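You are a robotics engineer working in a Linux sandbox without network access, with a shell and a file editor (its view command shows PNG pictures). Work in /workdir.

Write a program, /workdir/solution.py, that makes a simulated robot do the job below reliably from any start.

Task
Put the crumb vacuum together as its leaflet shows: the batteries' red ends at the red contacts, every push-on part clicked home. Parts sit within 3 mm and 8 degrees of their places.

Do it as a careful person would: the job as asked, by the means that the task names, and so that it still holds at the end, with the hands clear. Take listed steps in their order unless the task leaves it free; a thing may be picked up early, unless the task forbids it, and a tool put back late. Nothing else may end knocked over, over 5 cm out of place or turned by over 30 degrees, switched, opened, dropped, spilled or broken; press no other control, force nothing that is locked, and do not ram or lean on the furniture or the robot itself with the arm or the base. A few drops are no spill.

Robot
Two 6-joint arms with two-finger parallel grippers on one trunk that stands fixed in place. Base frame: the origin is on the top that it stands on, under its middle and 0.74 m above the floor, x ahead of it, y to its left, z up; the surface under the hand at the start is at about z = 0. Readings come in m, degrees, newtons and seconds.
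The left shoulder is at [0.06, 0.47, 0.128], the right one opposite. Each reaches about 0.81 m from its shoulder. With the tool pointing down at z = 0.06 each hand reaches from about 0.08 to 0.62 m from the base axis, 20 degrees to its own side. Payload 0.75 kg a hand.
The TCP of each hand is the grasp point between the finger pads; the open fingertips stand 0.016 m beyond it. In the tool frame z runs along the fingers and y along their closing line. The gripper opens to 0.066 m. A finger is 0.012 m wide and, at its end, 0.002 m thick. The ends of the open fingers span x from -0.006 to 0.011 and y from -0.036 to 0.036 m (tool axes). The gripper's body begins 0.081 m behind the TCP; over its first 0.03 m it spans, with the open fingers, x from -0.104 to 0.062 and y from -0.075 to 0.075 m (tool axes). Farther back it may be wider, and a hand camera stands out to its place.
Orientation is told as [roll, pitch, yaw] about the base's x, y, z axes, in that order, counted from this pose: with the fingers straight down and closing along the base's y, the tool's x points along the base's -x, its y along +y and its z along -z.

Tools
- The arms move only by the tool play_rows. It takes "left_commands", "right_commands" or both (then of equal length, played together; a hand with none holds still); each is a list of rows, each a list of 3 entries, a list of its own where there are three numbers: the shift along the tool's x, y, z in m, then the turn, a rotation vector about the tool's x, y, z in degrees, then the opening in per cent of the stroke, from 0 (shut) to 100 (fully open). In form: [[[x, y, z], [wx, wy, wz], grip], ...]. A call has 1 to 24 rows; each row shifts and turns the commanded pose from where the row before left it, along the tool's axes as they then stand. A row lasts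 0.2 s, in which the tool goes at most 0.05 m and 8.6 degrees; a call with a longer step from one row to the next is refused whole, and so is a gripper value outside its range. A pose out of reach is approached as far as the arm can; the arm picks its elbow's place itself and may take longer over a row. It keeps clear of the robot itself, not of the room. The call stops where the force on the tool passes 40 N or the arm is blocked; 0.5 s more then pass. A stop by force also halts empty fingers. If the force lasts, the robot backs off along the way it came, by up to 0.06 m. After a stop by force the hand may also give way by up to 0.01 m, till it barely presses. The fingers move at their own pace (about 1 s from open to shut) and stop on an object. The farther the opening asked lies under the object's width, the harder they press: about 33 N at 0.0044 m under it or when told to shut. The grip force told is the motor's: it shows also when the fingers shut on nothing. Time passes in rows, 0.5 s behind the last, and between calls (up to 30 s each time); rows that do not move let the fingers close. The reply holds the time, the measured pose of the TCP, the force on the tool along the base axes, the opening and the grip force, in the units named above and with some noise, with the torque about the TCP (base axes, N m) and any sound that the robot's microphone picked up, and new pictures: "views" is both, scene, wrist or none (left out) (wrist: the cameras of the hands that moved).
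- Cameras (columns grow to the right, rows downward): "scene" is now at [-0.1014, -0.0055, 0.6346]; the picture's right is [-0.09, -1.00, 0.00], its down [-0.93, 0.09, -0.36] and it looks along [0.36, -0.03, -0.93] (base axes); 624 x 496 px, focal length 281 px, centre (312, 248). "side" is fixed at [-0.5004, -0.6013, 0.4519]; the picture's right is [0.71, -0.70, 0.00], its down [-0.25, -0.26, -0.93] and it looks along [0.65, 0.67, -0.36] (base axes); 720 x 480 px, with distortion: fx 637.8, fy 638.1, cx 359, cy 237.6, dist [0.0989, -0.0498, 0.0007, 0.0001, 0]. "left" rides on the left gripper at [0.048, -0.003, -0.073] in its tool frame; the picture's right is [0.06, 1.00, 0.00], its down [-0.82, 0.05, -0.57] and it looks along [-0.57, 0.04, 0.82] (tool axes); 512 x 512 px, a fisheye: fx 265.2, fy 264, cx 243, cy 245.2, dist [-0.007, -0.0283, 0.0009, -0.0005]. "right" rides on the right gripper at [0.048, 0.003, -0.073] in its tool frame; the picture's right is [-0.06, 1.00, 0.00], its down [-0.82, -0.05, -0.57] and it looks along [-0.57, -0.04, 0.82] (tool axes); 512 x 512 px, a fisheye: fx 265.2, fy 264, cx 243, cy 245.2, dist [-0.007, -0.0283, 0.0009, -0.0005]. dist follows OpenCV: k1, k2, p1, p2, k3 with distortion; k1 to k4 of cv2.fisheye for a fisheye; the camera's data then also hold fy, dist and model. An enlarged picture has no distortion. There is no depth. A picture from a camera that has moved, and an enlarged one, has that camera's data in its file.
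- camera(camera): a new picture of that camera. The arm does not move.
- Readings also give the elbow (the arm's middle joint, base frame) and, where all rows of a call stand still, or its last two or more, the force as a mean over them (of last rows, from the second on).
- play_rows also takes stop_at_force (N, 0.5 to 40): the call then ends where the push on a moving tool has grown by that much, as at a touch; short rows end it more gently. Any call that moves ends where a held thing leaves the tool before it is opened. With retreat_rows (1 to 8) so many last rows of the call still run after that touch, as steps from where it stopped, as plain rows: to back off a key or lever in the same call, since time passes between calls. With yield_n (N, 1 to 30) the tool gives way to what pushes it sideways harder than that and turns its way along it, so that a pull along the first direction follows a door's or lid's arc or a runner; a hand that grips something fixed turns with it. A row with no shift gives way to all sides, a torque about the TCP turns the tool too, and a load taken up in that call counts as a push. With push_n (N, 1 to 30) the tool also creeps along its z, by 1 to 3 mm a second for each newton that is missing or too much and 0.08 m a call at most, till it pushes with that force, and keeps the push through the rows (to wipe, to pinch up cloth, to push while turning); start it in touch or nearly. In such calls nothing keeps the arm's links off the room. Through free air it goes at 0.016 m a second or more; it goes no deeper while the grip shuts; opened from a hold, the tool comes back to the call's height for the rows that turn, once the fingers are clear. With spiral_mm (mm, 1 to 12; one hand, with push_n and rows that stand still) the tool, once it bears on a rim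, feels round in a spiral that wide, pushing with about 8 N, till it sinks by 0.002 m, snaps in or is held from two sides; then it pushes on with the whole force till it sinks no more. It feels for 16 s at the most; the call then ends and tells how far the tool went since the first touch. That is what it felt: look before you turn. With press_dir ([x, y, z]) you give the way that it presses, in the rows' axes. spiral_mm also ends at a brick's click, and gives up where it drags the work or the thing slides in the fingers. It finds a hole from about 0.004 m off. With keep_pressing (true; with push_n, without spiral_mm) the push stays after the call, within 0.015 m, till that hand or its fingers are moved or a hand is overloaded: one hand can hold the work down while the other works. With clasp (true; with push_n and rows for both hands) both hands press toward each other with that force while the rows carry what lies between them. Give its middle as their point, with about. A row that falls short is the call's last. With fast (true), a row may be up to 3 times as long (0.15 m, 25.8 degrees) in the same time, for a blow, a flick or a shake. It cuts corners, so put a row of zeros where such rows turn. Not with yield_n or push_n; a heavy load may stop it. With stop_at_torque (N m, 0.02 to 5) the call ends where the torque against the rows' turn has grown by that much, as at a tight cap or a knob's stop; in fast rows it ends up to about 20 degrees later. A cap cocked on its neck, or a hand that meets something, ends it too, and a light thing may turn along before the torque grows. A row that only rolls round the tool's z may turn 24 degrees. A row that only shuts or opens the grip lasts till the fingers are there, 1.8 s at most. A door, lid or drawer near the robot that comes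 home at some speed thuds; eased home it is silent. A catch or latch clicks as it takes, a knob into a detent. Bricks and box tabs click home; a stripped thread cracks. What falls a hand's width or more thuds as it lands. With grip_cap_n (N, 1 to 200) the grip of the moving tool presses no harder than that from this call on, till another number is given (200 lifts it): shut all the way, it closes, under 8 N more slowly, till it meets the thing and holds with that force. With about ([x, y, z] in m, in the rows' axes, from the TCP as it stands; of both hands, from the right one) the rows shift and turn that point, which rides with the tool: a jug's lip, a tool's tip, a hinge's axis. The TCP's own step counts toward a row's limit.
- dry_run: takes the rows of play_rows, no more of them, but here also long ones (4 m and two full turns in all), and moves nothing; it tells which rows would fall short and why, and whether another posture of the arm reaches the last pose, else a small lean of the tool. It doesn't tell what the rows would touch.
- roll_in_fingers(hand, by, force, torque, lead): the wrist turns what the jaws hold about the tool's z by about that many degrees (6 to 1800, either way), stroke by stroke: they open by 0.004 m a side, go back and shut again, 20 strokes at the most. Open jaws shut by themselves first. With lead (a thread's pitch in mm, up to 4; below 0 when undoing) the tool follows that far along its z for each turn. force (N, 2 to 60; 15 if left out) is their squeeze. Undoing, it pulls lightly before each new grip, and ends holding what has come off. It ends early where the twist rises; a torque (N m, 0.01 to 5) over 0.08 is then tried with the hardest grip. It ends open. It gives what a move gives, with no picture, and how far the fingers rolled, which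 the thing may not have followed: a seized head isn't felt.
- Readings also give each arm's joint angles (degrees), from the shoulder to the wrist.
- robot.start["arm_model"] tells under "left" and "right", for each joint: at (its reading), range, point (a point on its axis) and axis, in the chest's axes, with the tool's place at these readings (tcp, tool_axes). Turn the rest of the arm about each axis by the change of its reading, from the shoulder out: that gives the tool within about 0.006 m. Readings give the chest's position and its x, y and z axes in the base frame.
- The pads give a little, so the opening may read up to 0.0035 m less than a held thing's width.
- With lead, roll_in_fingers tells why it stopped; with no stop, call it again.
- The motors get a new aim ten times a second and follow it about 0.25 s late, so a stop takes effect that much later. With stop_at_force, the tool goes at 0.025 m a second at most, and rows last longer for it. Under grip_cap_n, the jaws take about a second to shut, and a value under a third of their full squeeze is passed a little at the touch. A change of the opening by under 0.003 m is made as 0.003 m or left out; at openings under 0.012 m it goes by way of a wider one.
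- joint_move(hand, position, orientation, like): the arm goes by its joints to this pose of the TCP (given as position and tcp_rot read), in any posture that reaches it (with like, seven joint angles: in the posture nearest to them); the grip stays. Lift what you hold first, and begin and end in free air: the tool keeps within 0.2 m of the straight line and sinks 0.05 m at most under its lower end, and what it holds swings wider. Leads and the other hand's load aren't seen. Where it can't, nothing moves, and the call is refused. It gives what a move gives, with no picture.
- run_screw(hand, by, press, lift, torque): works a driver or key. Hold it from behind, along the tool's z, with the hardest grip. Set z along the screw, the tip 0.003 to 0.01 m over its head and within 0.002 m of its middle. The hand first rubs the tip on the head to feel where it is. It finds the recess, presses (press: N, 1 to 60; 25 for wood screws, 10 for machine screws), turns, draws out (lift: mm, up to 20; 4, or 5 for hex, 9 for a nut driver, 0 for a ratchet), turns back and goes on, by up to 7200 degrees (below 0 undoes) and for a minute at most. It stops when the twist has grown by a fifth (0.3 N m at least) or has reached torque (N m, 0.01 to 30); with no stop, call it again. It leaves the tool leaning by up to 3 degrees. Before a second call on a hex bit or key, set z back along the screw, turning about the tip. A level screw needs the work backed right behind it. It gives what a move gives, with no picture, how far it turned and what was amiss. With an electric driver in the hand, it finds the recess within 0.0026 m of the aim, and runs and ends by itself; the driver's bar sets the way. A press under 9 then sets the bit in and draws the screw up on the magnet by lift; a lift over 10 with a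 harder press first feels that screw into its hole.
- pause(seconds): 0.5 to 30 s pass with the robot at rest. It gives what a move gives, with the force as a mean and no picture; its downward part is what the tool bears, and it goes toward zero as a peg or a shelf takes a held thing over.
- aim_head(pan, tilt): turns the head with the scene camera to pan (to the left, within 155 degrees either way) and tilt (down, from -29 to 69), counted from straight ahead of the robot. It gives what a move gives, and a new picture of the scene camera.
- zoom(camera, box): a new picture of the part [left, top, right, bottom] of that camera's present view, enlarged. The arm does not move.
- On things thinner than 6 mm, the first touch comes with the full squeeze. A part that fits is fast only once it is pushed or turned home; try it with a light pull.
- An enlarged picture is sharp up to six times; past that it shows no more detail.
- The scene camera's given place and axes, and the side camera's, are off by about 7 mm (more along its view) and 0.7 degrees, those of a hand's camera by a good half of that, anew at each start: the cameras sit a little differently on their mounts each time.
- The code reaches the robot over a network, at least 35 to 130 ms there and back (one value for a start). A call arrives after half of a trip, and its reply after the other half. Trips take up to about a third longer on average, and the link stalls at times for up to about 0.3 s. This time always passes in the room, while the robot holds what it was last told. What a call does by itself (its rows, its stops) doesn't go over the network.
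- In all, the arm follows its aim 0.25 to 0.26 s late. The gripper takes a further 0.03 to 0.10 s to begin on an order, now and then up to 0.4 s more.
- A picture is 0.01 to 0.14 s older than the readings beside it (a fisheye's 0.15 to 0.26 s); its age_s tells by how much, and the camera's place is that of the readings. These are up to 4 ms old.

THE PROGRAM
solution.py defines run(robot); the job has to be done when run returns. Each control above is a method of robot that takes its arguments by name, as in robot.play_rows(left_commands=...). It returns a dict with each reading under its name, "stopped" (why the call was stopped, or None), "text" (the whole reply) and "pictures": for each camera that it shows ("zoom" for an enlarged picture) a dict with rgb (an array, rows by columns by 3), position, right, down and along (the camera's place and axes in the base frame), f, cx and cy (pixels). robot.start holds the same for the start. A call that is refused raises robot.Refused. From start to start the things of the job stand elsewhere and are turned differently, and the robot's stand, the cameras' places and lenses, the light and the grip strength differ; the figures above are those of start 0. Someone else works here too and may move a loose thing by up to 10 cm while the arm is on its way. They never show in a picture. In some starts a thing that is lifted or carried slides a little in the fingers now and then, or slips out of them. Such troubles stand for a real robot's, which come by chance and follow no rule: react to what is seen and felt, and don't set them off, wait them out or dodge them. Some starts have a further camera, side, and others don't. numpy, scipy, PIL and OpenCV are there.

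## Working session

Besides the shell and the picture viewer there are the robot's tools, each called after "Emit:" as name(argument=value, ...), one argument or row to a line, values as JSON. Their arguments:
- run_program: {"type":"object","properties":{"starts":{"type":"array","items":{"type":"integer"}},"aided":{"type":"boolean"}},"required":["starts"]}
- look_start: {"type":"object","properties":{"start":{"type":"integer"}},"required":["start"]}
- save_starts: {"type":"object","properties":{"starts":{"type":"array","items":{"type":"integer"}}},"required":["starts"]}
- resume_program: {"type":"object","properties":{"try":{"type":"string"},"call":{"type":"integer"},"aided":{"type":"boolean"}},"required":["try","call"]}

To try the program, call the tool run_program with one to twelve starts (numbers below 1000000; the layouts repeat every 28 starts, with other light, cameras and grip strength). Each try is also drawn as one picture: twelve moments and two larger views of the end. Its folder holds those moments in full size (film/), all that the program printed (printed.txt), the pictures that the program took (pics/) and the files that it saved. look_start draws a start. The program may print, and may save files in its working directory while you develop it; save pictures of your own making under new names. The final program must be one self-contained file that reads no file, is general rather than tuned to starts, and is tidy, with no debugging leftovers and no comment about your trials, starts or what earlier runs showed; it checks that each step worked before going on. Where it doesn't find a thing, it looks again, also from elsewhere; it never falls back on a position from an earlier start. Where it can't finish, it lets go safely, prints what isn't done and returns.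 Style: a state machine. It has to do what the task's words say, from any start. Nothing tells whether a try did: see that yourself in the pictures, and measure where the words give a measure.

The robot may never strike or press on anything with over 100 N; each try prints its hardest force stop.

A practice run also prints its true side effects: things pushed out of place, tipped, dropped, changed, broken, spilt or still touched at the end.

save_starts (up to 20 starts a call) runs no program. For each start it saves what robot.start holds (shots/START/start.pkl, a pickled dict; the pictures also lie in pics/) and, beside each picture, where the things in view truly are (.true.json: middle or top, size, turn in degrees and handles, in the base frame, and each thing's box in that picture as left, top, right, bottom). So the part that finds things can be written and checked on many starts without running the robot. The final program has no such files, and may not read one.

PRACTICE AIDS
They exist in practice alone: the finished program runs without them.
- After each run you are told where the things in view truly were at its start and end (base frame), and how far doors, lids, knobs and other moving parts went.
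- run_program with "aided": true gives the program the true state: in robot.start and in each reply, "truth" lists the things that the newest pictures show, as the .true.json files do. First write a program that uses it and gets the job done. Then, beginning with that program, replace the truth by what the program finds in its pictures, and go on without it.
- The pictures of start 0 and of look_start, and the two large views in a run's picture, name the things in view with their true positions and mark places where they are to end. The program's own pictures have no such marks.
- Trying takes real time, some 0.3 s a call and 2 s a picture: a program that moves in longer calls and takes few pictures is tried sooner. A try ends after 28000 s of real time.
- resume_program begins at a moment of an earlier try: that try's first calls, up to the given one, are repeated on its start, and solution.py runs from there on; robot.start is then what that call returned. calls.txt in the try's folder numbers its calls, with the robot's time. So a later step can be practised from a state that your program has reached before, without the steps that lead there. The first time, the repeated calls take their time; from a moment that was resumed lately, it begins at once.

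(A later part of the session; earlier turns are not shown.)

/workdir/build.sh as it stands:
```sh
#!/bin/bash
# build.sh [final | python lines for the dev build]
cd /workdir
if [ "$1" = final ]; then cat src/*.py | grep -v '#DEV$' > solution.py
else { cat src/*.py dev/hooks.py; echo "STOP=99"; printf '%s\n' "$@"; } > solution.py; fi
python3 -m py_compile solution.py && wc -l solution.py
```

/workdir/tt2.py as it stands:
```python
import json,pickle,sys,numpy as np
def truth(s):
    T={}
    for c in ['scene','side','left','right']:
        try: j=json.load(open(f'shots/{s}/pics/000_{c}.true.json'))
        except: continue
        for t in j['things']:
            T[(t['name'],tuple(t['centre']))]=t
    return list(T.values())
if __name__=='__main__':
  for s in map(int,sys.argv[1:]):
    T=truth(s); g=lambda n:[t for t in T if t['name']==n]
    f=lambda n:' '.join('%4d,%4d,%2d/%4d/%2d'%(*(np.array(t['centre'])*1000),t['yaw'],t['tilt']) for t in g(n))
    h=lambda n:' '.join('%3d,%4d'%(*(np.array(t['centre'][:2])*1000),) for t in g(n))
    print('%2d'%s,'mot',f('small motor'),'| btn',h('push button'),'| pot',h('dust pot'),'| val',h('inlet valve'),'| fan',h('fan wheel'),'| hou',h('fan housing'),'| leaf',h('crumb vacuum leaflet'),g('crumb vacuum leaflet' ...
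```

```bash
cd /workdir; cat src/c_model.py dev/hooks.py; cat dev/brief.sh
```

```text
# ---------------------------------------------------------------- edge models

class Shape:
    """A turned body with some blocks on it, given in millimetres.

    outline: (radius, height) corners of the section; rings: the circular edges that show;
    sides: (radius, from, to) of the cylinders whose flanks show; blocks: (middle, half size);
    lines: (from, to) of further straight edges, which repeat every period degrees round the axis.
    """

    def __init__(self, outline, rings, sides=(), blocks=(), lines=(), period=0):
        corners = np.array(outline, float).reshape(-1, 2) * MM
        self.faces = np.stack([corners, np.roll(corners, -1, 0)], 1)
        self.rings = np.array(rings, float).reshape(-1, 2) * MM
        self.sides = np.array(sides, float).reshape(-1, 3) * MM
        self.blocks = np.array(blocks, float).reshape(-1, 2, 3) * MM
        self.lines = np.array(lines, float).reshape(-1, 2, 3) * MM
        self.period, self.stretch = period, np.ones(3)
        self.radius, self.top = corners.max(0)
        self.bottom = corners[:, 1].min()
        self.middle = (self.top + self.bottom) / 2 * UP
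        self.size = np.hypot(self.radius, self.top - self.middle[2])
        self.turned = Shape(outline, rings, sides) if period else self

    def squashed(self, share):
        """The same shape pressed to this share of its width along its y."""
        shape = copy.copy(self)
        shape.stretch, shape.turned = np.array([1, share, 1]), shape
        return shape

    def surface(self, spacing=3 * MM):
        """Points all over the body."""
        lines = [*self.lines, *(edge for block in self.blocks for edge in top_edges(*block))]
        points = [along_lines(lines, spacing)[0]] if lines else []
        for r, z in np.vstack([self.faces[:, 0], along_lines(self.faces, spacing)[0]]):
            points.append(circle(r, z, int(2 * np.pi * r / spacing) + 1))
        return np.concatenate(points)

    def edges(self, eye, spacing):
        """Points on the edges and the edges' directions there, for a camera at eye."""
        eye, points, tangents, lines = eye / self.stretch, [], [], list(self.lines)
        for r, z in self.rings:
            points.append(circle(r, z, max(8, int(2 * np.pi * r / spacing))))
            tangents.append(unit(np.cross(UP, points[-1])))
        for r, low, high in self.sides:
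            if np.hypot(*eye[:2]) > 1.5 * r:
                for sign in (-1, 1):
                    out = bearing(heading(eye) + sign * np.degrees(np.arccos(r / np.hypot(*eye[:2])))) * r
                    lines.append((out + low * UP, out + high * UP))
        if lines:
            p, t = along_lines(lines, spacing)
            points.append(p)
            tangents.append(t)
        return np.concatenate(points) * self.stretch, np.concatenate(tangents) * self.stretch

    def covers(self, points, eye, gap=1.0 * MM):
        """Which of the points this body hides from a camera at eye."""
        points, d = points / self.stretch, unit((eye - points) / self.stretch)
        with np.errstate(all='ignore'):
            (r0, z0), (r1, z1) = self.faces[:, 0].T[..., None], self.faces[:, 1].T[..., None]
            pp, pd, dd = (points[:, :2] ** 2).sum(1), (points[:, :2] * d[:, :2]).sum(1), (d[:, :2] ** 2).sum(1)
            t = (z0 - points[:, 2]) / d[:, 2]
            r = np.sqrt(pp + 2 * t * pd + t * t * dd)
            hit = ((z0 == z1) & (t > gap) & ((r - r0) * (r - r1) < 0)).any(0)
            slope = (r1 - r0) / (z1 - z0)
            base, rate = r0 + slope * (points[:, 2] - z0), slope * d[:, 2]
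            a, b, c = dd - rate ** 2, pd - base * rate, pp - base ** 2
            for sign in (-1, 1):
                t = (-b + sign * np.sqrt(b * b - a * c)) / a
                z = points[:, 2] + t * d[:, 2]
                hit |= ((t > gap) & ((z - z0) * (z - z1) < 0)).any(0)
            for middle, half in self.blocks:
                ends = np.sort([(middle - half - points) / d, (middle + half - points) / d], 0)
                hit |= ends[1].min(1) > np.maximum(ends[0].max(1), 0) + gap / 2
        return hit


class Assembly(Shape):
    """Shapes on one axis, given as (shape, pose), taken as one body."""

    def __init__(self, members):
        top = max(T[2, 3] + (shape.top if tilt_of(T) < 45 else shape.radius) for shape, T in members)
        super().__init__([(0, 0), (max(shape.radius for shape, _ in members) / MM, top / MM)], rings=[])
        self.members = members
        for shape, T in members:
            if shape.period:
                self.period, self.lines = shape.period, apply(T, shape.lines)
                self.turned = Assembly([(s.turned, T) for s, T in members if tilt_of(T) < 45])

    def edges(self, eye, spacing):
        found = [(T, *shape.edges(apply(inverse(T), eye), spacing)) for shape, T in self.members]
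        return (np.concatenate([apply(T, points) for T, points, _ in found]),
                np.concatenate([tangents @ T[:3, :3].T for T, _, tangents in found]))

    def covers(self, points, eye):
        hit = np.zeros(len(points), bool)
        for shape, T in self.members[::-1]:
            hit[~hit] = shape.covers(apply(inverse(T), points[~hit]), apply(inverse(T), eye))
        return hit


def circle(radius, height, count=12):
    angles = np.linspace(0, 2 * np.pi, count, endpoint=False)
    return np.column_stack([radius * np.cos(angles), radius * np.sin(angles), np.full(count, height)])


def top_edges(middle, half):
    corners = [np.add(middle, np.multiply(half, s)) for s in ((1, 1, 1), (-1, 1, 1), (-1, -1, 1), (1, -1, 1))]
    return list(zip(corners, corners[1:] + corners[:1]))


def along_lines(lines, spacing):
    """Points spread over straight lines, and the lines' directions there."""
    points, tangents = [], []
    for a, b in lines:
        n = max(1, int(np.linalg.norm(b - a) / spacing))
        points.append(a + (np.arange(n)[:, None] + 0.5) / n * (b - a))
        tangents.append(np.tile(unit(b - a), (n, 1)))
    return np.concatenate(points), np.concatenate(tangents)


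def unhidden(view, points, covers):
    """Which of the points the view shows past the covers, a list of (shape, pose)."""
    seen = view.shows(view.project(points))
    for shape, place in covers:
        back = inverse(place)
        seen[seen] = ~shape.covers(apply(back, points[seen]), apply(back, view.eye))
    return seen


def visible_edges(view, shape, T, covers=(), spacing=4.0):
    """Those edge points of the shape, in its own frame, that the view can show."""
    step = max(spacing / view.pixels_per_metre(apply(T, shape.middle)), 0.5 * MM)
    points, tangents = shape.edges(apply(inverse(T), view.eye), step)
    seen = unhidden(view, apply(T, points), [(shape, T), *covers])
    return points[seen], tangents[seen]


def drawn(view, T, points, tangents):
    """Where edge points fall in the picture, and the edges' normals there."""
    pixels = view.project(apply(T, points))
    along = unit(view.project(apply(T, points + tangents * 0.1 * MM)) - pixels)
    return pixels, along[..., ::-1] * [1, -1]


def nearest_edges(view, pixels, normals, reach):
    """For each pixel, the way along its normal to the likeliest edge, and that edge's strength."""
    coarse = max(1.0, reach / 4)
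    steps = np.arange(-np.ceil(reach / coarse) - 1, np.ceil(reach / coarse) + 1.1, 0.5) * coarse
    line = pixels[:, None] + steps[:, None] * normals[:, None]
    along = normals[:, None, ::-1] * [1.3, -1.3] * coarse
    c = sum(view.contrast(line + k * along, normals[:, None] * coarse) for k in (-1, 0, 1)) / 3
    left, mid, right = c[:, :-2], c[:, 1:-1], c[:, 2:]
    strength = np.tanh(np.maximum(mid - view.grain, 0) / (0.06 * coarse))
    score = (mid >= left) * (mid > right) * strength * np.exp(-0.5 * (steps[1:-1] / (0.6 * reach)) ** 2)
    rows, k = np.arange(len(pixels)), score.argmax(1)
    a, b, c = left[rows, k], mid[rows, k], right[rows, k]
    way = steps[1:-1][k] + 0.25 * coarse * np.clip((a - c) / np.minimum(a - 2 * b + c, -1e-9), -1, 1)
    return way, strength[rows, k] * (score[rows, k] > 0)


class Fit:
    """A pose found by fitting: the share of the model's edges that the picture bears out, their
    number, and what the picture tells of the pose (the inverse of its covariance)."""

    def __init__(self, T, support=0.0, count=0, information=np.zeros((6, 6))):
        self.T, self.support, self.count, self.information = T, support, count, information


def fit(view, shape, start, slack, covers=(), reach=1.5 * MM, prior=None):
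    """Moves the shape from the pose start till its edges lie on the picture's.

    slack: how far the pose may lie from prior (or start): (x, y, z) in mm along the view's
    reference axes, then tilt and spin in degrees, across and about the shape's own axis.
    """
    T, prior = start.copy(), start if prior is None else prior
    sigma = np.concatenate([np.array(slack[:3]) * MM, np.radians([slack[3], slack[3], slack[4]])]) + 1e-7
    scale = view.pixels_per_metre(apply(T, shape.middle))
    fine = max(2.0, 0.3 * MM * scale)
    for span in np.geomspace(max(reach * scale, 1.5 * fine), fine, 6):
        points, tangents = visible_edges(view, shape, T, covers, max(4.0, span))
        if len(points) < 10:
            return Fit(T)
        pixels, normals = drawn(view, T, points, tangents)
        way, strength = nearest_edges(view, pixels, normals, span)
        goal = pixels + way[:, None] * normals
        world = apply(T, points)
        slope = np.stack([((view.project(world + e * 1e-5) - pixels) * normals).sum(1) for e in np.eye(3)], 1) / 1e-5
        J = np.hstack([slope, np.cross(points, slope @ T[:3, :3])])
        for width in (0.6, 0.45, 0.35, 0.3):
            miss = ((goal - view.project(apply(T, points))) * normals).sum(1)
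            Jw = J.T * strength / (1 + (miss / (width * span)) ** 2) ** 2 / fine ** 2
            off = np.concatenate([prior[:3, 3] - T[:3, 3], rotation_vector(T[:3, :3].T @ prior[:3, :3])])
            step = np.linalg.solve(Jw @ J + np.diag(sigma ** -2), Jw @ miss + off / sigma ** 2)
            T = pose(T[:3, :3] @ rotation_by(step[3:]), T[:3, 3] + step[:3])
    return Fit(T, float(np.mean(strength * np.exp(-0.5 * (miss / (0.4 * fine)) ** 2))), len(points), Jw @ J)


def spun(view, shape, T, covers=()):
    """T turned about the shape's axis till its straight edges match the picture best."""
    points, tangents = along_lines(shape.lines, 2 * MM)
    blur = max(1.0, 0.4 * MM * view.pixels_per_metre(T[:3, 3]))

    def match(turned):
        pixels, normals = drawn(view, turned, points, tangents)
        change = view.contrast(pixels, normals * blur) - view.contrast(pixels, normals[:, ::-1] * [blur, -blur])
        return np.sum(np.tanh(change / 0.1) * unhidden(view, apply(turned, points), covers))

    return max((T @ upright((0, 0, 0), angle) for angle in np.arange(0, shape.period, 1.5)), key=match)


def slide(view, shape, start, radius, covers=()):
    """Slides the shape's edges over the picture, up to radius from start.  Gives the two best
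    matches as (score, pose); a pose keeps its height where the camera looks down on it."""
    middle = apply(start, shape.middle)
    scale = view.pixels_per_metre(middle)
    shrink = int(np.clip(min(shape.size / 30, radius / 12) * scale, 1, 5))
    points, tangents = visible_edges(view, shape, start, covers, 2.5 * shrink)
    if len(points) < 10:
        return []
    chosen = np.linspace(0, len(points) - 1, min(len(points), 120)).astype(int)
    pixels, normals = drawn(view, start, points[chosen], tangents[chosen])
    layers = view.edge_layers(shrink)
    n = int(min(radius * scale / shrink + 1, 80))
    total = np.zeros((2 * n + 1, 2 * n + 1), np.float32)
    facing = np.round(np.arctan2(normals[:, 1], normals[:, 0]) * 8 / np.pi).astype(int) % 8
    for (u, v), k in zip(np.round((pixels + 0.5) / shrink - 0.5).astype(int) - n, facing):
        patch = layers[k, max(v, 0):v + 2 * n + 1, max(u, 0):u + 2 * n + 1]
        top, left = max(-v, 0), max(-u, 0)
        total[top:top + patch.shape[0], left:left + patch.shape[1]] += patch
    matches, sight = [], middle - view.eye
    keep = UP if abs(unit(sight)[2]) > 0.5 else unit(sight)
    for _ in range(2):
        _, score, _, at = cv2.minMaxLoc(total)
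        ray = view.rays(view.project(middle) + (np.array(at) - n) * shrink)
        matches.append((score / len(pixels), moved(start, ray * (sight @ keep) / (ray @ keep) - sight)))
        cv2.circle(total, at, 4, -len(pixels), -1)
    return matches


def best_matches(view, shape, starts, radius, covers=(), keep=3, wanted=lambda T: True):
    """The few wanted poses, within radius of any of the starts, where the shape's edges match best."""
    matches = sorted((m for T in starts for m in slide(view, shape, T, radius, covers)), key=lambda m: -m[0])
    poses = []
    for _, T in matches[:40 * keep]:
        new = all(angle_between(T[:3, 2], other[:3, 2]) > 12 or np.linalg.norm((T - other)[:3, 3]) > 2 * MM
                  for other in poses)
        if new and wanted(T):
            poses.append(T)
            if len(poses) == keep:
                break
    return poses


def search(view, shape, starts, radius, slack, covers=(), keep=5, wanted=lambda T: True):
    """The best fit of the shape, at any spin, within radius of any of the starts."""
    poses = best_matches(view, shape.turned, starts, radius, covers, keep, wanted) + [T for T in starts[:1] if wanted(T)]
    fits = [fit(view, shape.turned, T, (*slack[:4], 0), covers) for T in poses]
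    best = max(fits, key=lambda f: f.support, default=Fit(starts[0]))
    if shape.period and best.count:
        best = fit(view, shape, spun(view, shape, best.T, covers), (*slack[:4], 3), covers, 0.7 * MM)
    return best




import pickle, sys, time, traceback
np.set_printoptions(precision=2, suppress=True, linewidth=170)
DEV = dict(log=[], fits=[], truth={}, t=0.0, n=0, surveys=[], snaps=[])
LOG = open('log.txt', 'w')
def note(*a, loud=False):
    dev_flush()
    line = ' '.join(str(np.round(x, 3)) if isinstance(x, (float, np.floating)) else str(x) for x in a)
    LOG.write(line + '\n'); LOG.flush()
    if loud: print(line)
def dev_read(arm, reply):
    DEV['t'] = reply['time']
    cmd = getattr(arm, 'command', None)
    DEV['log'].append((arm.side, reply['time'], None if cmd is None else arm.chain.solve(cmd, arm.joints), arm.joints, arm.force, reply[arm.side + '_moment'], arm.width, DEV.get('state')))
    if cmd is not None: DEV.setdefault('lag', []).append((arm.side, reply['time'], sys._getframe(3).f_code.co_name, sys._getframe(4).f_code.co_name, arm.aim, arm.sense, DEV['log'][-1][2], arm.joints))
    extra = [l for l in reply['text'].split('\n') if not l.startswith(('time', 'left_', 'right_', 'chest', 'head', 'left joints', 'right joints', 'truth')) and l.strip()]
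    if extra and reply['time'] > 0 and extra != ['heard: snap']: note('  TEXT', DEV['t'], ' | '.join(extra)[:300])
class Spy:
    def __init__(s, r): s.r = r
    def __getattr__(s, k):
        f = getattr(s.r, k)
        if not callable(f) or k == 'Refused': return f
        def g(**kw):
            out = f(**kw); DEV['n'] += 1
            if out.get('pictures'): DEV['pic'] = list(out['pictures'].values())[0]
            t = out.get('truth')
            if t: DEV['truth'] = t['things'] if isinstance(t, dict) else t
            return out
        return g
RESUME = None
def dev_pack(x, job):
    if isinstance(x, Stack): return ('#stack', (dev_pack(x.placed, job), x.T))
    if isinstance(x, Arm): return ('#arm', x.side)
    if isinstance(x, Part): return ('#part', x.name)
    if isinstance(x, Step): return ('#step', x.part.name)
    if isinstance(x, dict): return ('#dict', [(dev_pack(k, job), dev_pack(v, job)) for k, v in x.items()])
    if isinstance(x, (list, tuple)): return type(x)(dev_pack(v, job) for v in x)
    return x.copy() if isinstance(x, np.ndarray) else x
def dev_unpack(x, parts, steps):
    if isinstance(x, tuple) and len(x) == 2 and isinstance(x[0], str) and x[0][:1] == '#':
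        if x[0] == '#dict': return {dev_unpack(k, parts, steps): dev_unpack(v, parts, steps) for k, v in x[1]}
        if x[0] == '#stack':
            st = Stack(dev_unpack(x[1][0], parts, steps)); st.T = x[1][1]; return st
        if x[0] == '#arm': return next(a for a in DEV['job'].arms if a.side == x[1])
        return (parts if x[0] == '#part' else steps)[x[1]]
    if isinstance(x, (list, tuple)): return type(x)(dev_unpack(v, parts, steps) for v in x)
    return x
def dev_snapshot(job, state):
    keep = lambda o, skip: dev_pack({k: v for k, v in vars(o).items() if k not in skip}, job)
    return dict(state=state.__name__, call=DEV['n'], t=DEV['t'], job=keep(job, ('robot', 'scene', 'arms')), scene=keep(job.scene, ('robot', 'lens', 'views')),
                arms=[keep(a, ('robot', 'chain', 'lens')) for a in job.arms], parts={n: keep(p, ('name', 'shape', 'rests', 'patches', 'surface', 'outer')) for n, p in DEV['parts'].items()})
def dev_job(job, state):
    DEV['job'] = job; steps = {s.part.name: s for s in job.done + job.todo}; parts = DEV['parts'] = {n: s.part for n, s in steps.items()}
    if RESUME is None: return state
    snap = RESUME['snap']; put = lambda o, d: vars(o).update(dev_unpack(d, parts, steps))
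    put(job, snap['job']); put(job.scene, snap['scene']); DEV['n'], DEV['t'] = snap['call'], snap['t']
    for a, d in zip(job.arms, snap['arms']): put(a, d)
    for n, d in snap['parts'].items(): put(parts[n], d)
    return getattr(job, globals().get('RESUME_STATE') or snap['state'])
def dev_state(job, state):
    DEV['state'] = state.__name__; DEV['snaps'].append(dev_snapshot(job, state))
    note('== [%d] %s %s t=%.0f call=%d cpu=%.0f' % (len(DEV['snaps']) - 1, state.__name__, job.todo[0].part.name if job.todo else '', DEV['t'], DEV['n'], time.process_time()))
    return (lambda: None) if len(job.done) > STOP else state
def dev_setback(state, trouble):
    note('!! SETBACK', state.__name__, trouble, '@', ' < '.join('%s:%d' % (f.name, f.lineno) for f in traceback.extract_tb(trouble.__traceback__)[:0:-1]))
def true_of(part, near):
    c = [t for t in DEV['truth'] if part.name.split()[-1] in t['name'] and 'centre' in t]
    return min(c, key=lambda t: np.linalg.norm(np.array(t['centre']) - near)) if c else None
def dev_shape(shape):
    if isinstance(shape, Assembly): return [(dev_shape(s), T) for s, T in shape.members]
    for k, v in globals().items():
        if isinstance(v, Shape) and v is shape: return k
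        if isinstance(v, Shape) and v.turned is shape: return k + '.turned'
def dev_fit(arm, part, view, guess, found, covers):
    shape = part.shape
    t = true_of(part, part.middle(found.T))
    DEV['fits'].append(dict(name=part.name, state=DEV['state'], jpg=cv2.imencode('.jpg', view.rgb, [cv2.IMWRITE_JPEG_QUALITY, 95])[1], pic={k: v for k, v in DEV['pic'].items() if k != 'rgb'}, T=view.T, hidden=np.packbits(view.hidden), guess=guess, found=found.T, support=found.support, shape=dev_shape(shape), covers=[(dev_shape(s), T) for s, T in covers], tool=arm.tool, truth=t))
    note('  fit#%d' % (len(DEV['fits']) - 1), part.name, 'sup %.2f n %d' % (found.support, found.count), 'at', (part.middle(found.T) / MM).round(1), 'd', ((part.middle(found.T) - part.middle(guess)) / MM).round(1), 'tilt %.1f' % tilt_of(found.T), *(('true', np.array(t['centre']) / MM, t['tilt']) if t else ()))
def dev_survey(job):
    DEV['surveys'].append([dict(jpg=cv2.imencode('.jpg', v.rgb, [cv2.IMWRITE_JPEG_QUALITY, 95])[1], f=v.f[0], cx=v.c[0], cy=v.c[1], position=v.eye, right=v.T[:3, 0], down=v.T[:3, 1], along=v.T[:3, 2]) for v in job.scene.views])
    for p in [job.stack] + [s.part for s in job.todo]: note('  head', p.name, None if p.T is None else p.middle() / MM)
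TRACE = []
def dev_flush():
    if TRACE: line = ' '.join(TRACE); TRACE.clear(); note('   ', line)
def dev_glide(arm, miss, behind, round_):
    TRACE.append('%s%.1f(%.1f,%.1f|%.0f)' % ('' if TRACE else 'glide ', -miss[2] / MM, -miss @ round_ / MM, -miss @ np.cross(round_, UP) / MM, behind / MM))
def dev_push(arm, goal, point, F):
    e = (apply(arm.tool, point) - apply(goal, point)) / MM
    if TRACE and TRACE[0].startswith('glide'): dev_flush()
    TRACE.append('%sF%d:%.1f(%.1f,%.1f|%.0fN)%s' % ('' if TRACE else 'push ', F, e[2], e[0], e[1], arm.force[2], '!' * arm.clicked))
_run = run
def run(robot):
    spy = Spy(robot)
    if RESUME: spy.start = RESUME['start']
    start = dict(spy.start); start['pictures'] = {k: dict(p, rgb=np.zeros_like(p['rgb'])) for k, p in start['pictures'].items() if k != 'side'}
    try: _run(spy)
    except Exception: note(traceback.format_exc()[-600:], loud=True)
    finally:
        for k in ('job', 'pic', 'parts'): DEV.pop(k, None)
        DEV['start'] = start
        pickle.dump(DEV, open('data.pkl', 'wb'))
#!/bin/bash
# brief.sh run : the notable lines of a log
for f in /workdir/runs/$1*/log.txt; do echo "#### $f" | sed 's/.*runs.//'; grep -v -E '^ +(find|head|placed|red|at grip|width|glide|push)|^tray' $f | awk '/^==/{s=$2" "$3" "$4" "$5; if($3=="press"||$3=="put_down"||$3=="shift_stack"||$3=="look_around")print s; next} /fit#/{for(i=1;i<=NF;i++)if($i=="sup"&&$(i+1)<0.52)print s,substr($0,1,150);next} /SETBACK|TEXT|Error|Trace/{print s,substr($0,1,200)} /  left/{if($2>2.5)print s,$0}'; done
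```

```bash
cd /workdir; python3 tt2.py $(seq 0 27) | cut -c1-260; cat dev/feas.py; cat resume.py; cat dev/state.py
```

```text
 0 mot   17,-262,12/  48/90 | btn  75,-334 | pot 231,   2 | val  45, 151 | fan  82, 256 | hou 215, 320 | leaf 464,  71 -95.0 | bat  102,-158,11/ -87/90
 1 mot   77,-274,16/-128/90 | btn  -1,-240 | pot 191, -10 | val  93, 185 | fan  71, 310 | hou 246, 317 | leaf 483,  22 -101.0 | bat  111,-140,11/ -94/90
 2 mot  -35,-304,12/  49/90 | btn 213,-384 | pot 173,  -8 | val 107, 184 | fan  72, 255 | hou 226, 321 | leaf 488,  17 -100.0 | bat   94,-136,11/ -90/90
 3 mot   57,-230,16/ -43/90 | btn  11,-269 | pot 220,   2 | val 105, 175 | fan  99, 337 | hou 218, 308 | leaf 481,   6 -81.0 | bat  103,-147,11/ -90/90
 4 mot   74,-298,16/-131/90 | btn 159,-247 | pot 238,   9 | val 150, 178 | fan  64, 326 | hou 203, 326 | leaf 489,   6 -99.0 | bat  111,-143,11/ -91/90
 5 mot  164,-265,16/ 130/90 | btn 156,-363 | pot 185,  -1 | val 100, 179 | fan  77, 273 | hou 184, 298 | leaf 477,  19 -87.0 | bat  108,-163,11/ -85/90
 6 mot  207,-437,12/-123/90 | btn   2,-194 | pot 258,   8 | val  59, 213 | fan  32, 333 | hou 193, 310 | leaf 474,  93 -102.0 | bat   94,-136,11/ -90/90
 7 mot   16,-252,12/-172/90 | btn 153,-240 | pot 174,  14 | val  79, 154 | fan  96, 281 | hou 210, 296 | leaf 493,  34 -73.0 | bat   99,-142,11/ -87/90
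 8 mot  126,-215,16/  16/90 | btn   0,-286 | pot 162,   9 | val  40, 214 | fan  62, 276 | hou 211, 299 | leaf 482,   4 -100.0 | bat   94,-136,11/ -90/90
 9 mot  143,-295,16/-157/90 | btn 153,-258 | pot 170, -18 | val  92, 115 | fan  91, 268 | hou 221, 262 | leaf 484, -31 -72.0 | bat   94,-186,11/ -90/90
10 mot  214,-377,12/   2/90 | btn  58,-329 | pot 189,   8 | val 112, 160 | fan  92, 301 | hou 207, 306 | leaf 455,  69 -85.0 | bat   94,-136,11/ -90/90
11 mot  216,-446,12/-164/90 | btn 150,-310 | pot 258,  22 | val  40, 203 | fan  78, 313 | hou 208, 319 | leaf 484,  46 -79.0 | bat   94,-136,11/ -90/90
12 mot  -37,-329,12/  97/90 | btn 154,-340 | pot 247,   8 | val  73, 199 | fan  75, 298 | hou 221, 305 | leaf 454,  25 -93.0 | bat  119,-136,11/ -91/90
13 mot  154,-363,22/ 110/ 2 | btn 113,-296 | pot 189,  17 | val  93, 179 | fan  69, 295 | hou 174, 301 | leaf 457,  29 -87.0 | bat  104,-146,11/ -84/90
14 mot   76,-327,16/ 156/90 | btn 133,-247 | pot 226,   8 | val 144, 234 | fan  69, 321 | hou 228, 307 | leaf 466,   0 -97.0 | bat  100,-155,11/ -86/90
15 mot   71,-275,16/  41/90 | btn   5,-256 | pot 161,  -8 | val  69, 142 | fan  87, 256 | hou 221, 303 | leaf 488,  76 -95.0 | bat  116,-144,11/ -94/90
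16 mot   16,-325,12/  21/90 | btn 133,-354 | pot 202,  28 | val 135, 201 | fan  86, 343 | hou 228, 307 | leaf 475,  21 -97.0 | bat   99,-154,11/ -90/90
17 mot  239,-406,12/-112/90 | btn   3,-189 | pot 169,  -1 | val  55, 209 | fan  88, 294 | hou 222, 310 | leaf 453, 130 -90.0 | bat   94,-136,11/ -90/90
18 mot  237,-415,12/ 115/90 | btn  75,-333 | pot 257,  19 | val 140, 199 | fan 103, 329 | hou 218, 304 | leaf 463,  48 -85.0 | bat  104,-139,11/ -90/90
19 mot   83,-283,16/ 151/90 | btn   6,-297 | pot 236, -17 | val  47, 229 | fan  93, 332 | hou 213, 301 | leaf 475,  14 -89.0 | bat  115,-147,11/ -92/90
20 mot  -30,-272,12/ 114/90 | btn  66,-322 | pot 194,  10 | val  44, 185 | fan  39, 321 | hou 186, 313 | leaf 446,  96 -85.0 | bat   94,-156,11/ -87/90
21 mot   -5,-251,12/  31/90 | btn 106,-293 | pot 224,  19 | val 120, 160 | fan  68, 281 | hou 223, 318 | leaf 483,  64 -89.0 | bat  100,-140,11/ -83/90
22 mot  128,-313,16/ 134/90 | btn   4,-197 | pot 228,  36 | val  77, 216 | fan  73, 294 | hou 233, 301 | leaf 494,  13 -102.0 | bat  102,-141,11/ -87/90
23 mot  -20,-222,12/  39/90 | btn  -2,-294 | pot 149,   1 | val 101, 211 | fan  55, 329 | hou 171, 327 | leaf 483,   3 -102.0 | bat   94,-136,11/ -90/90
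24 mot   89,-324,16/ -60/90 | btn  -2,-219 | pot 216,   8 | val  64, 195 | fan  51, 305 | hou 188, 316 | leaf 465,  70 -94.0 | bat  104,-150,11/ -84/90
25 mot  147,-279,16/ -62/90 | btn   0,-265 | pot 157,   4 | val  54, 147 | fan  87, 334 | hou 212, 287 | leaf 461, 137 -78.0 | bat   94,-136,11/ -90/90
26 mot   64,-245,16/ -42/90 | btn  67,-320 | pot 254,  14 | val  99, 234 | fan  71, 342 | hou 228, 307 | leaf 480,   8 -92.0 | bat  108,-151,11/ -88/90
27 mot    0,-160,12/-172/90 | btn  14,-252 | pot 221,   8 | val  81, 206 | fan  40, 321 | hou 187, 317 | leaf 496,  32 -88.0 | bat  123,-139,11/ -97/90
# geometric feasibility of all steps over the layouts, from the true places
import sys,json,pickle,glob,time
for _f in sorted(glob.glob('/workdir/src/*.py')): exec(compile('\n'.join(l if not l.endswith('#DEV') else '' for l in open(_f).read().split('\n')),_f,'exec'))
np.set_printoptions(precision=2,suppress=True,linewidth=170)
class R: 
    class Refused(Exception): pass
def setup(n):
    r=R(); r.start=pickle.load(open('/workdir/shots/%d/start.pkl'%n,'rb')); r.start.setdefault('text','')
    t=json.load(open(glob.glob('/workdir/shots/%d/pics/*scene.true.json'%n)[0])); t=t['things'] if isinstance(t,dict) else t
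    for f in glob.glob('/workdir/shots/%d/pics/*.true.json'%n):
        u=json.load(open(f)); u=u['things'] if isinstance(u,dict) else u
        t+=[x for x in u if 'centre' in x and not any(y['name']==x['name'] and y.get('centre')==x['centre'] for y in t)]
    j=Job(r); t=[x for x in t if 'centre' in x]
    for x in t:
        if 'tray' in x['name']: j.scene.trays['left' if x['centre'][1]>0 else 'right']=upright(flat(x['centre']),x['yaw']+90)
    for p in [j.stack]+[s.part for s in j.todo]:
        x=next((x for x in t if p.name.split()[-1] in x['name']),None)
        if x is None: continue
        t.remove(x)
        p.T=(lying(x['centre'],x['yaw']-90 if p.shape is MOTOR else x['yaw']+90) if x['tilt']>45 else upright(x['centre'],x['yaw']+90))@shift(*-p.shape.middle)
    j.site=upright(j.stack.T[:3,3]); return j
if __name__=='__main__':
  for n in map(int,sys.argv[1:]):
    j=setup(n); out=[]; t0=time.time()
    while j.todo:
        s=j.step; p=j.part
        if p.T is not None:
            j.arm=j.nearest_arm(p.middle()); g=j.grasps(p.T,s.grips)
            ok=next((t for t in g if j.placements(inverse(t)@p.T)),None)
            if ok is None: out.append('%s:NONE(g%d,spare%d)'%(p.name[:3],len(g),len(j.grasps(p.T,s.spare))))
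            else:
                room=clearance(ok,s.width+10*MM,j.obstacles(p))/MM; pl=j.placements(inverse(ok)@p.T)[0]; q=j.arm.chain.posture(ok); q2=j.arm.chain.posture(pl)
                if p.shape is DECK: j.site=upright(j.site[:3,3],heading((pl@inverse(ok)@p.T)[:,0]))
                if room<4 or p.shape in(MOTOR,BATTERY) or abs(q[5])>60: out.append('%s:r%.0f l%.0f q5 %.0f/%.0f'%(p.name[:3],min(room,9),angle_between(ok[:3,2],-UP),q[5],q2[5])+(' q4 %.0f/%.0f'%(q[4],q2[4]) if p.shape is MOTOR else ''))
        T=j.stack.T; j.stack=Stack({**j.stack.placed,p:j.stack.placed[s.base]@s.seat}); j.stack.T=T; j.todo.pop(0)
    print(n,' | '.join(out),'%.0fs'%(time.time()-t0))
# resume.py run snapshot [python lines]: builds a dev solution that resumes there
import sys,pickle,glob,zlib,base64,subprocess
run=glob.glob('/workdir/runs/%s*'%sys.argv[1]); assert len(run)==1,run
d=pickle.load(open(run[0]+'/data.pkl','rb')); snap=d['snaps'][int(sys.argv[2])]
blob=base64.b64encode(zlib.compress(pickle.dumps(dict(snap=snap,start=d['start'])))).decode()
open('/workdir/v/resume.txt','w').write("import zlib,base64\nRESUME=pickle.loads(zlib.decompress(base64.b64decode('%s')))\n"%blob)
subprocess.run(['/workdir/build.sh']+sys.argv[3:]); open('/workdir/solution.py','a').write(open('/workdir/v/resume.txt').read())
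print('try',run[0].split('/')[-1],'call',snap['call'],snap['state'],'t',snap['t'])
# loads a Job at a snapshot, offline:  job=at('033_start16',idx)
import sys,glob,pickle,os
os.chdir('/tmp')
for _f in sorted(glob.glob('/workdir/src/*.py'))+['/workdir/dev/hooks.py']: exec(compile(open(_f).read(),_f,'exec'))
def at(run,idx):
    global RESUME,D
    D=pickle.load(open(glob.glob('/workdir/runs/%s*/data.pkl'%run)[0],'rb'))
    class R:
        start=D['start']
        class Refused(Exception): pass
    RESUME=dict(snap=D['snaps'][idx]); j=Job(R); dev_job(j,None); return j
```

```bash
cd /workdir; dev/brief.sh 033_start16; dev/brief.sh 033_start26; grep -n "^== " runs/033_start16/log.txt | head -50
```

```text
033_start16/log.txt
[3] calibrate inlet valve   fit#0 dust pot sup 0.29 n 756 at [154.1  20.2  30.5] d [-48.9  -1.5   9.9] tilt 2.4 true [153.  17.  21.] 0
[3] calibrate inlet valve !! SETBACK calibrate the dust pot is not where it was expected @ measure:1291 < measure_stack:1320 < calibrate:1438
[32] pick fan wheel !! SETBACK pick the fingers cannot get at the fan wheel @ pick:1510
[39] pick fan wheel !! SETBACK pick the fingers cannot get at the fan wheel @ pick:1510
[46] pick fan wheel !! SETBACK pick the fingers cannot get at the fan wheel @ pick:1510
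[53] pick fan wheel !! SETBACK pick the fingers cannot get at the fan wheel @ pick:1510
[60] pick fan wheel !! SETBACK pick the fingers cannot get at the fan wheel @ pick:1510
[67] pick fan wheel !! SETBACK pick the fingers cannot get at the fan wheel @ pick:1510
[74] pick fan wheel !! SETBACK pick the fingers cannot get at the fan wheel @ pick:1510
[81] pick fan wheel !! SETBACK pick the fingers cannot get at the fan wheel @ pick:1510
[88] pick fan wheel !! SETBACK pick the fingers cannot get at the fan wheel @ pick:1510
033_start26/log.txt
[3] calibrate inlet valve   fit#0 dust pot sup 0.10 n 826 at [188.   26.6  36.1] d [-50.9   4.1  15.2] tilt 0.6 true [158.  14.  21.] 0
[3] calibrate inlet valve !! SETBACK calibrate the dust pot is not where it was expected @ measure:1291 < measure_stack:1320 < calibrate:1438
[7] calibrate inlet valve   fit#1 dust pot sup 0.50 n 795 at [152.   14.2  19.8] d [ 5.8 -6.3 -1.1] tilt 1.6 true [158.  14.  21.] 0
[26] carry fan housing   fit#24 dust pot sup 0.20 n 87 at [152.2  17.4  21.2] d [ 0.4  0.5 -0. ] tilt 0.0 true [158.  16.  21.] 0
[26] carry fan housing !! SETBACK carry the dust pot is not where it was expected @ measure:1291 < measure_stack:1320 < carry:1538
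[28] put_down fan housing
[38] check fan housing   fit#32 fan housing sup 0.50 n 603 at [150.2  18.5  50.1] d [-3.8  0.7 -0.3] tilt 0.2 true [158.  17.  50.] 0
[42] pick fan wheel !! SETBACK pick the fingers cannot get at the fan wheel @ pick:1510
[50] pick fan wheel !! SETBACK pick the fingers cannot get at the fan wheel @ pick:1510
[58] pick fan wheel !! SETBACK pick the fingers cannot get at the fan wheel @ pick:1510
[66] pick fan wheel !! SETBACK pick the fingers cannot get at the fan wheel @ pick:1510
[74] pick fan wheel !! SETBACK pick the fingers cannot get at the fan wheel @ pick:1510
[82] pick fan wheel !! SETBACK pick the fingers cannot get at the fan wheel @ pick:1510
[90] pick fan wheel !! SETBACK pick the fingers cannot get at the fan wheel @ pick:1510
[95] inspect fan wheel   fit#54 dust pot sup 0.51 n 573 at [150.6  19.1  33. ] d [ 0.  -0.1 -0.1] tilt 0.2 true [158.  17.  21.] 0
[98] pick fan wheel !! SETBACK pick the fingers cannot get at the fan wheel @ pick:1510
[103] inspect fan wheel   fit#57 dust pot sup 0.51 n 573 at [150.6  19.1  33. ] d [ 0.1 -0.2  0. ] tilt 0.1 true [158.  17.  21.] 0
[106] pick fan wheel !! SETBACK pick the fingers cannot get at the fan wheel @ pick:1510
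1:== [0] prepare inlet valve t=0 call=0 cpu=1
2:== [1] survey inlet valve t=17 call=12 cpu=2
61:== [2] plan inlet valve t=17 call=15 cpu=40
62:== [3] calibrate inlet valve t=17 call=15 cpu=40
65:== [4] recover inlet valve t=54 call=19 cpu=41
66:== [5] survey inlet valve t=58 call=22 cpu=41
123:== [6] plan inlet valve t=64 call=28 cpu=67
124:== [7] calibrate inlet valve t=64 call=28 cpu=67
129:== [8] inspect inlet valve t=112 call=44 cpu=71
131:== [9] plan inlet valve t=116 call=48 cpu=72
132:== [10] locate inlet valve t=116 call=48 cpu=72
134:== [11] pick inlet valve t=121 call=52 cpu=73
140:== [12] carry inlet valve t=138 call=69 cpu=75
143:== [13] insert inlet valve t=144 call=74 cpu=78
147:== [14] check inlet valve t=165 call=94 cpu=78
151:== [15] accept inlet valve t=169 call=99 cpu=80
152:== [16] plan mesh filter t=169 call=99 cpu=80
153:== [17] locate mesh filter t=169 call=99 cpu=80
155:== [18] pick mesh filter t=176 call=103 cpu=81
161:== [19] carry mesh filter t=193 call=118 cpu=83
164:== [20] insert mesh filter t=198 call=123 cpu=84
168:== [21] check mesh filter t=220 call=146 cpu=85
172:== [22] accept mesh filter t=223 call=151 cpu=86
173:== [23] plan fan housing t=223 call=151 cpu=86
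174:== [24] locate fan housing t=223 call=151 cpu=86
176:== [25] pick fan housing t=229 call=155 cpu=87
182:== [26] carry fan housing t=246 call=173 cpu=88
185:== [27] insert fan housing t=251 call=178 cpu=89
189:== [28] check fan housing t=274 call=202 cpu=90
192:== [29] accept fan housing t=276 call=206 cpu=90
194:== [30] plan fan wheel t=276 call=207 cpu=90
195:== [31] locate fan wheel t=276 call=207 cpu=90
197:== [32] pick fan wheel t=284 call=211 cpu=91
199:== [33] recover fan wheel t=284 call=234 cpu=97
200:== [34] survey fan wheel t=295 call=237 cpu=97
243:== [35] plan fan wheel t=300 call=243 cpu=113
244:== [36] inspect fan wheel t=300 call=243 cpu=113
246:== [37] plan fan wheel t=322 call=247 cpu=114
247:== [38] locate fan wheel t=322 call=247 cpu=114
249:== [39] pick fan wheel t=328 call=251 cpu=114
251:== [40] recover fan wheel t=328 call=274 cpu=120
252:== [41] survey fan wheel t=340 call=277 cpu=120
295:== [42] plan fan wheel t=345 call=283 cpu=136
296:== [43] inspect fan wheel t=345 call=283 cpu=136
298:== [44] plan fan wheel t=366 call=287 cpu=136
299:== [45] locate fan wheel t=366 call=287 cpu=136
301:== [46] pick fan wheel t=373 call=291 cpu=137
303:== [47] recover fan wheel t=373 call=314 cpu=143
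304:== [48] survey fan wheel t=384 call=317 cpu=143
347:== [49] plan fan wheel t=390 call=323 cpu=159
```

```bash
cd /workdir; grep -n -B3 "in the way" runs/033_start11/log.txt | cut -c1-420; echo; grep -h -A3 "== .* carry \(mesh\|fan hou\|battery deck\|top\)" runs/03[23]*/log.txt | grep "dust pot" | cut -c1-120
```

```text
254-  fit#56 dust pot sup 0.63 n 532 at [253.   19.7  50.8] d [ 0.1 -0.7 -0.3] tilt 0.2 true [255.  20.  21.] 0
255-== [56] insert first battery t=514 call=417 cpu=97
256-    glide 18.8(-1.6,-0.4|3) 19.1(-1.4,2.2|8)
257:!! SETBACK insert something is in the way of the right hand @ glide:792 < insert:1557
--
304-  fit#62 dust pot sup 0.62 n 527 at [253.4  20.   50.6] d [ 0.3 -0.2  0.7] tilt 0.2 true [255.  20.  21.] 0
305-== [66] insert first battery t=585 call=466 cpu=110
306-    glide 21.1(-0.9,-0.2|6) 20.1(-0.7,2.6|10)
307:!! SETBACK insert something is in the way of the right hand @ glide:792 < insert:1557

  fit#20 dust pot sup 0.72 n 663 at [220.   -1.9  21.2] d [ 0.4 -0.3  0.1] tilt 0.1 true [222.   1.  21.] 0
  fit#27 dust pot sup 0.63 n 276 at [220.6  -3.1  21.1] d [-0.7 -0.4 -0. ] tilt 0.1 true [222.   0.  21.] 0
  fit#46 dust pot sup 0.86 n 245 at [225.9  -1.2  33.6] d [-0.6  0.4 -0.1] tilt 0.1 true [222.   0.  21.] 0
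  fit#95 dust pot sup 0.80 n 115 at [226.1  -1.   51.6] d [ 0.   0.1 -0. ] tilt 0.1 true [222.   0.  21.] 0
  fit#18 dust pot sup 0.73 n 632 at [236.8  11.   20.9] d [ 0.   0.1 -0. ] tilt 0.1 true [230.   4.  21.] 0
  fit#25 dust pot sup 0.66 n 139 at [237.  11.  21.] d [-0.2  0.3 -0.1] tilt 0.1 true [230.   4.  21.] 0
  fit#44 dust pot sup 0.89 n 290 at [233.7   6.5  32.6] d [-0.   0.4 -0.1] tilt 0.1 true [230.   7.  21.] 0
  fit#86 dust pot sup 0.32 n 136 at [234.5   7.5  51.1] d [ 0.5 -1.2 -0. ] tilt 0.1 true [230.   7.  21.] 0
!! SETBACK carry the dust pot is not where it was expected @ measure:1291 < measure_stack:1320 < carry:1538
  fit#92 dust pot sup 0.85 n 143 at [233.3   7.2  50.3] d [-0.4  0.6 -0. ] tilt 0.1 true [230.   7.  21.] 0
  fit#16 dust pot sup 0.78 n 619 at [248.8  16.8  20.2] d [ 0.4 -0.1  0. ] tilt 0.1 true [258.  21.  21.] 0
  fit#23 dust pot sup 0.66 n 255 at [248.2  17.1  20.4] d [ 0.3  0.3 -0. ] tilt 0.1 true [257.  22.  21.] 0
  fit#42 dust pot sup 0.86 n 259 at [253.8  22.   33.1] d [-0.1  0.   0. ] tilt 0.0 true [256.  22.  21.] 0
  fit#88 dust pot sup 0.82 n 165 at [253.   20.7  51.2] d [ 0.2  0.  -0. ] tilt 0.1 true [255.  21.  21.] 0
  fit#16 dust pot sup 0.70 n 659 at [185.2  13.7  21. ] d [-0.   0.2  0.2] tilt 0.1 true [189.  16.  21.] 0
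  fit#23 dust pot sup 0.65 n 247 at [185.3  13.6  20.8] d [-0. -0.  0.] tilt 0.0 true [189.  16.  21.] 0
  fit#42 dust pot sup 0.86 n 288 at [191.1  16.7  32.3] d [-0.7  0.1 -0.1] tilt 0.1 true [189.  16.  21.] 0
  fit#80 dust pot sup 0.81 n 124 at [190.   16.5  50.8] d [-1.8  0.3 -0. ] tilt 0.0 true [189.  16.  21.] 0
  fit#17 dust pot sup 0.78 n 582 at [152.9  19.2  20.3] d [-0.1 -0.3 -0.1] tilt 0.0 true [152.  17.  21.] 0
  fit#24 dust pot sup 0.60 n 79 at [152.8  19.3  20.4] d [ 0.  -0.1 -0. ] tilt 0.0 true [152.  17.  21.] 0
  fit#17 dust pot sup 0.67 n 574 at [151.6  16.7  21.2] d [ 0.8  0.2 -0.1] tilt 0.1 true [158.  14.  21.] 0
  fit#24 dust pot sup 0.20 n 87 at [152.2  17.4  21.2] d [ 0.4  0.5 -0. ] tilt 0.0 true [158.  16.  21.] 0
!! SETBACK carry the dust pot is not where it was expected @ measure:1291 < measure_stack:1320 < carry:1538
  fit#31 dust pot sup 0.57 n 74 at [151.6  18.1  21.3] d [ 0.2 -0.   0. ] tilt 0.0 true [158.  16.  21.] 0
  fit#19 dust pot sup 0.82 n 644 at [169.8 -14.3  20.4] d [ 0.8 -0.6 -0.2] tilt 0.0 true [170. -18.  21.] 0
  fit#26 dust pot sup 0.70 n 251 at [170.1 -14.5  20.4] d [-0.1  0.2 -0.1] tilt 0.1 true [171. -19.  21.] 0
  fit#45 dust pot sup 0.85 n 303 at [170.3 -16.8  32.5] d [-0.3  0.5 -0. ] tilt 0.1 true [171. -19.  21.] 0
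  fit#84 dust pot sup 0.79 n 173 at [170.2 -17.3  50.6] d [-0.5 -0.5  0. ] tilt 0.1 true [170. -19.  21.] 0
```

```bash
cd /workdir; grep -h -A8 "== .* insert motor" runs/033_start0/log.txt | cut -c1-600 | head -60
```

```text
== [58] insert motor t=564 call=430 cpu=133
    glide 11.0(-1.9,0.4|-3) 9.1(-2.1,1.4|-2) 6.2(-1.2,0.5|-2) 5.0(-0.1,0.6|-1) 2.7(0.3,0.4|-2) 1.7(0.7,0.0|-2) 0.1(0.5,-0.3|-2)
    push F0:13.6(-0.7,0.1|3N) F0:12.3(-1.2,0.6|3N) F0:11.3(-0.9,0.5|3N) F0:11.2(-0.8,0.9|4N) F3:11.3(-0.7,1.3|8N)
  left 11.345 False
== [59] carry motor t=580 call=445 cpu=134
  fit#56 motor sup 0.69 n 207 at [238.    3.  115.6] d [-0.6  0.4  0. ] tilt 0.9 true [231.   6. 116.] 1
  fit#57 dust pot sup 0.72 n 511 at [237.6   4.9  45.2] d [0.3 0.3 0.1] tilt 0.3 true [230.   7.  21.] 0
== [60] insert motor t=584 call=450 cpu=135
    glide 10.7(-2.2,-0.9|-4) 8.4(-1.2,0.4|-3) 7.4(-0.8,1.4|-2) 5.3(-0.7,1.2|-2) 3.8(-0.5,0.7|-2) 1.5(0.0,0.1|-3) 0.4(0.1,-0.0|-3)
    push F0:13.9(0.1,0.3|4N) F0:12.7(-0.1,0.0|4N) F0:11.4(-0.0,0.5|3N) F0:11.2(-0.1,0.7|4N) F3:11.0(0.2,1.1|8N)
  left 11.025 False
== [61] carry motor t=600 call=465 cpu=136
  fit#58 motor sup 0.71 n 208 at [238.2   3.5 117. ] d [-0.2  0.   0.6] tilt 0.7 true [231.   6. 117.] 1
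  fit#59 dust pot sup 0.72 n 501 at [237.7   5.   45.4] d [ 0.3 -0.1  0.2] tilt 0.3 true [230.   7.  21.] 0
== [62] insert motor t=603 call=470 cpu=137
    glide 10.7(-1.2,-0.2|-4) 8.6(-1.6,0.2|-3) 7.2(-1.0,1.5|-2) 5.5(-0.7,0.8|-1) 3.5(-0.8,1.1|-2) 1.6(-0.1,-0.1|-2) 1.3(0.0,-0.2|-2) -0.1(0.1,0.1|-2)
    push F0:13.0(-0.4,0.0|3N) F0:11.1(-0.6,-0.0|3N) F0:9.5(-0.2,0.2|4N) F0:7.4(-0.3,-0.1|3N) F0:5.5(0.2,0.3|3N) F0:4.4(-0.1,-0.2|4N) F0:2.5(0.3,0.3|4N) F0:0.9(-0.2,0.1|3N) F0:-0.7(0.2,0.4|4N)
  left -0.722 False
== [63] check motor t=624 call=491 cpu=138
  fit#60 dust pot sup 0.80 n 700 at [234.1   8.8  44.4] d [-3.3  3.8 -1. ] tilt 0.6 true [230.   7.  21.] 0
  fit#61 motor sup 0.76 n 251 at [233.7   6.7  80.4] d [-4.2  3.5  1. ] tilt 1.0 true [230.   7.  80.] 0
  sits [-0.22 -1.95  0.98] 0.586
== [64] accept motor t=632 call=497 cpu=140
```

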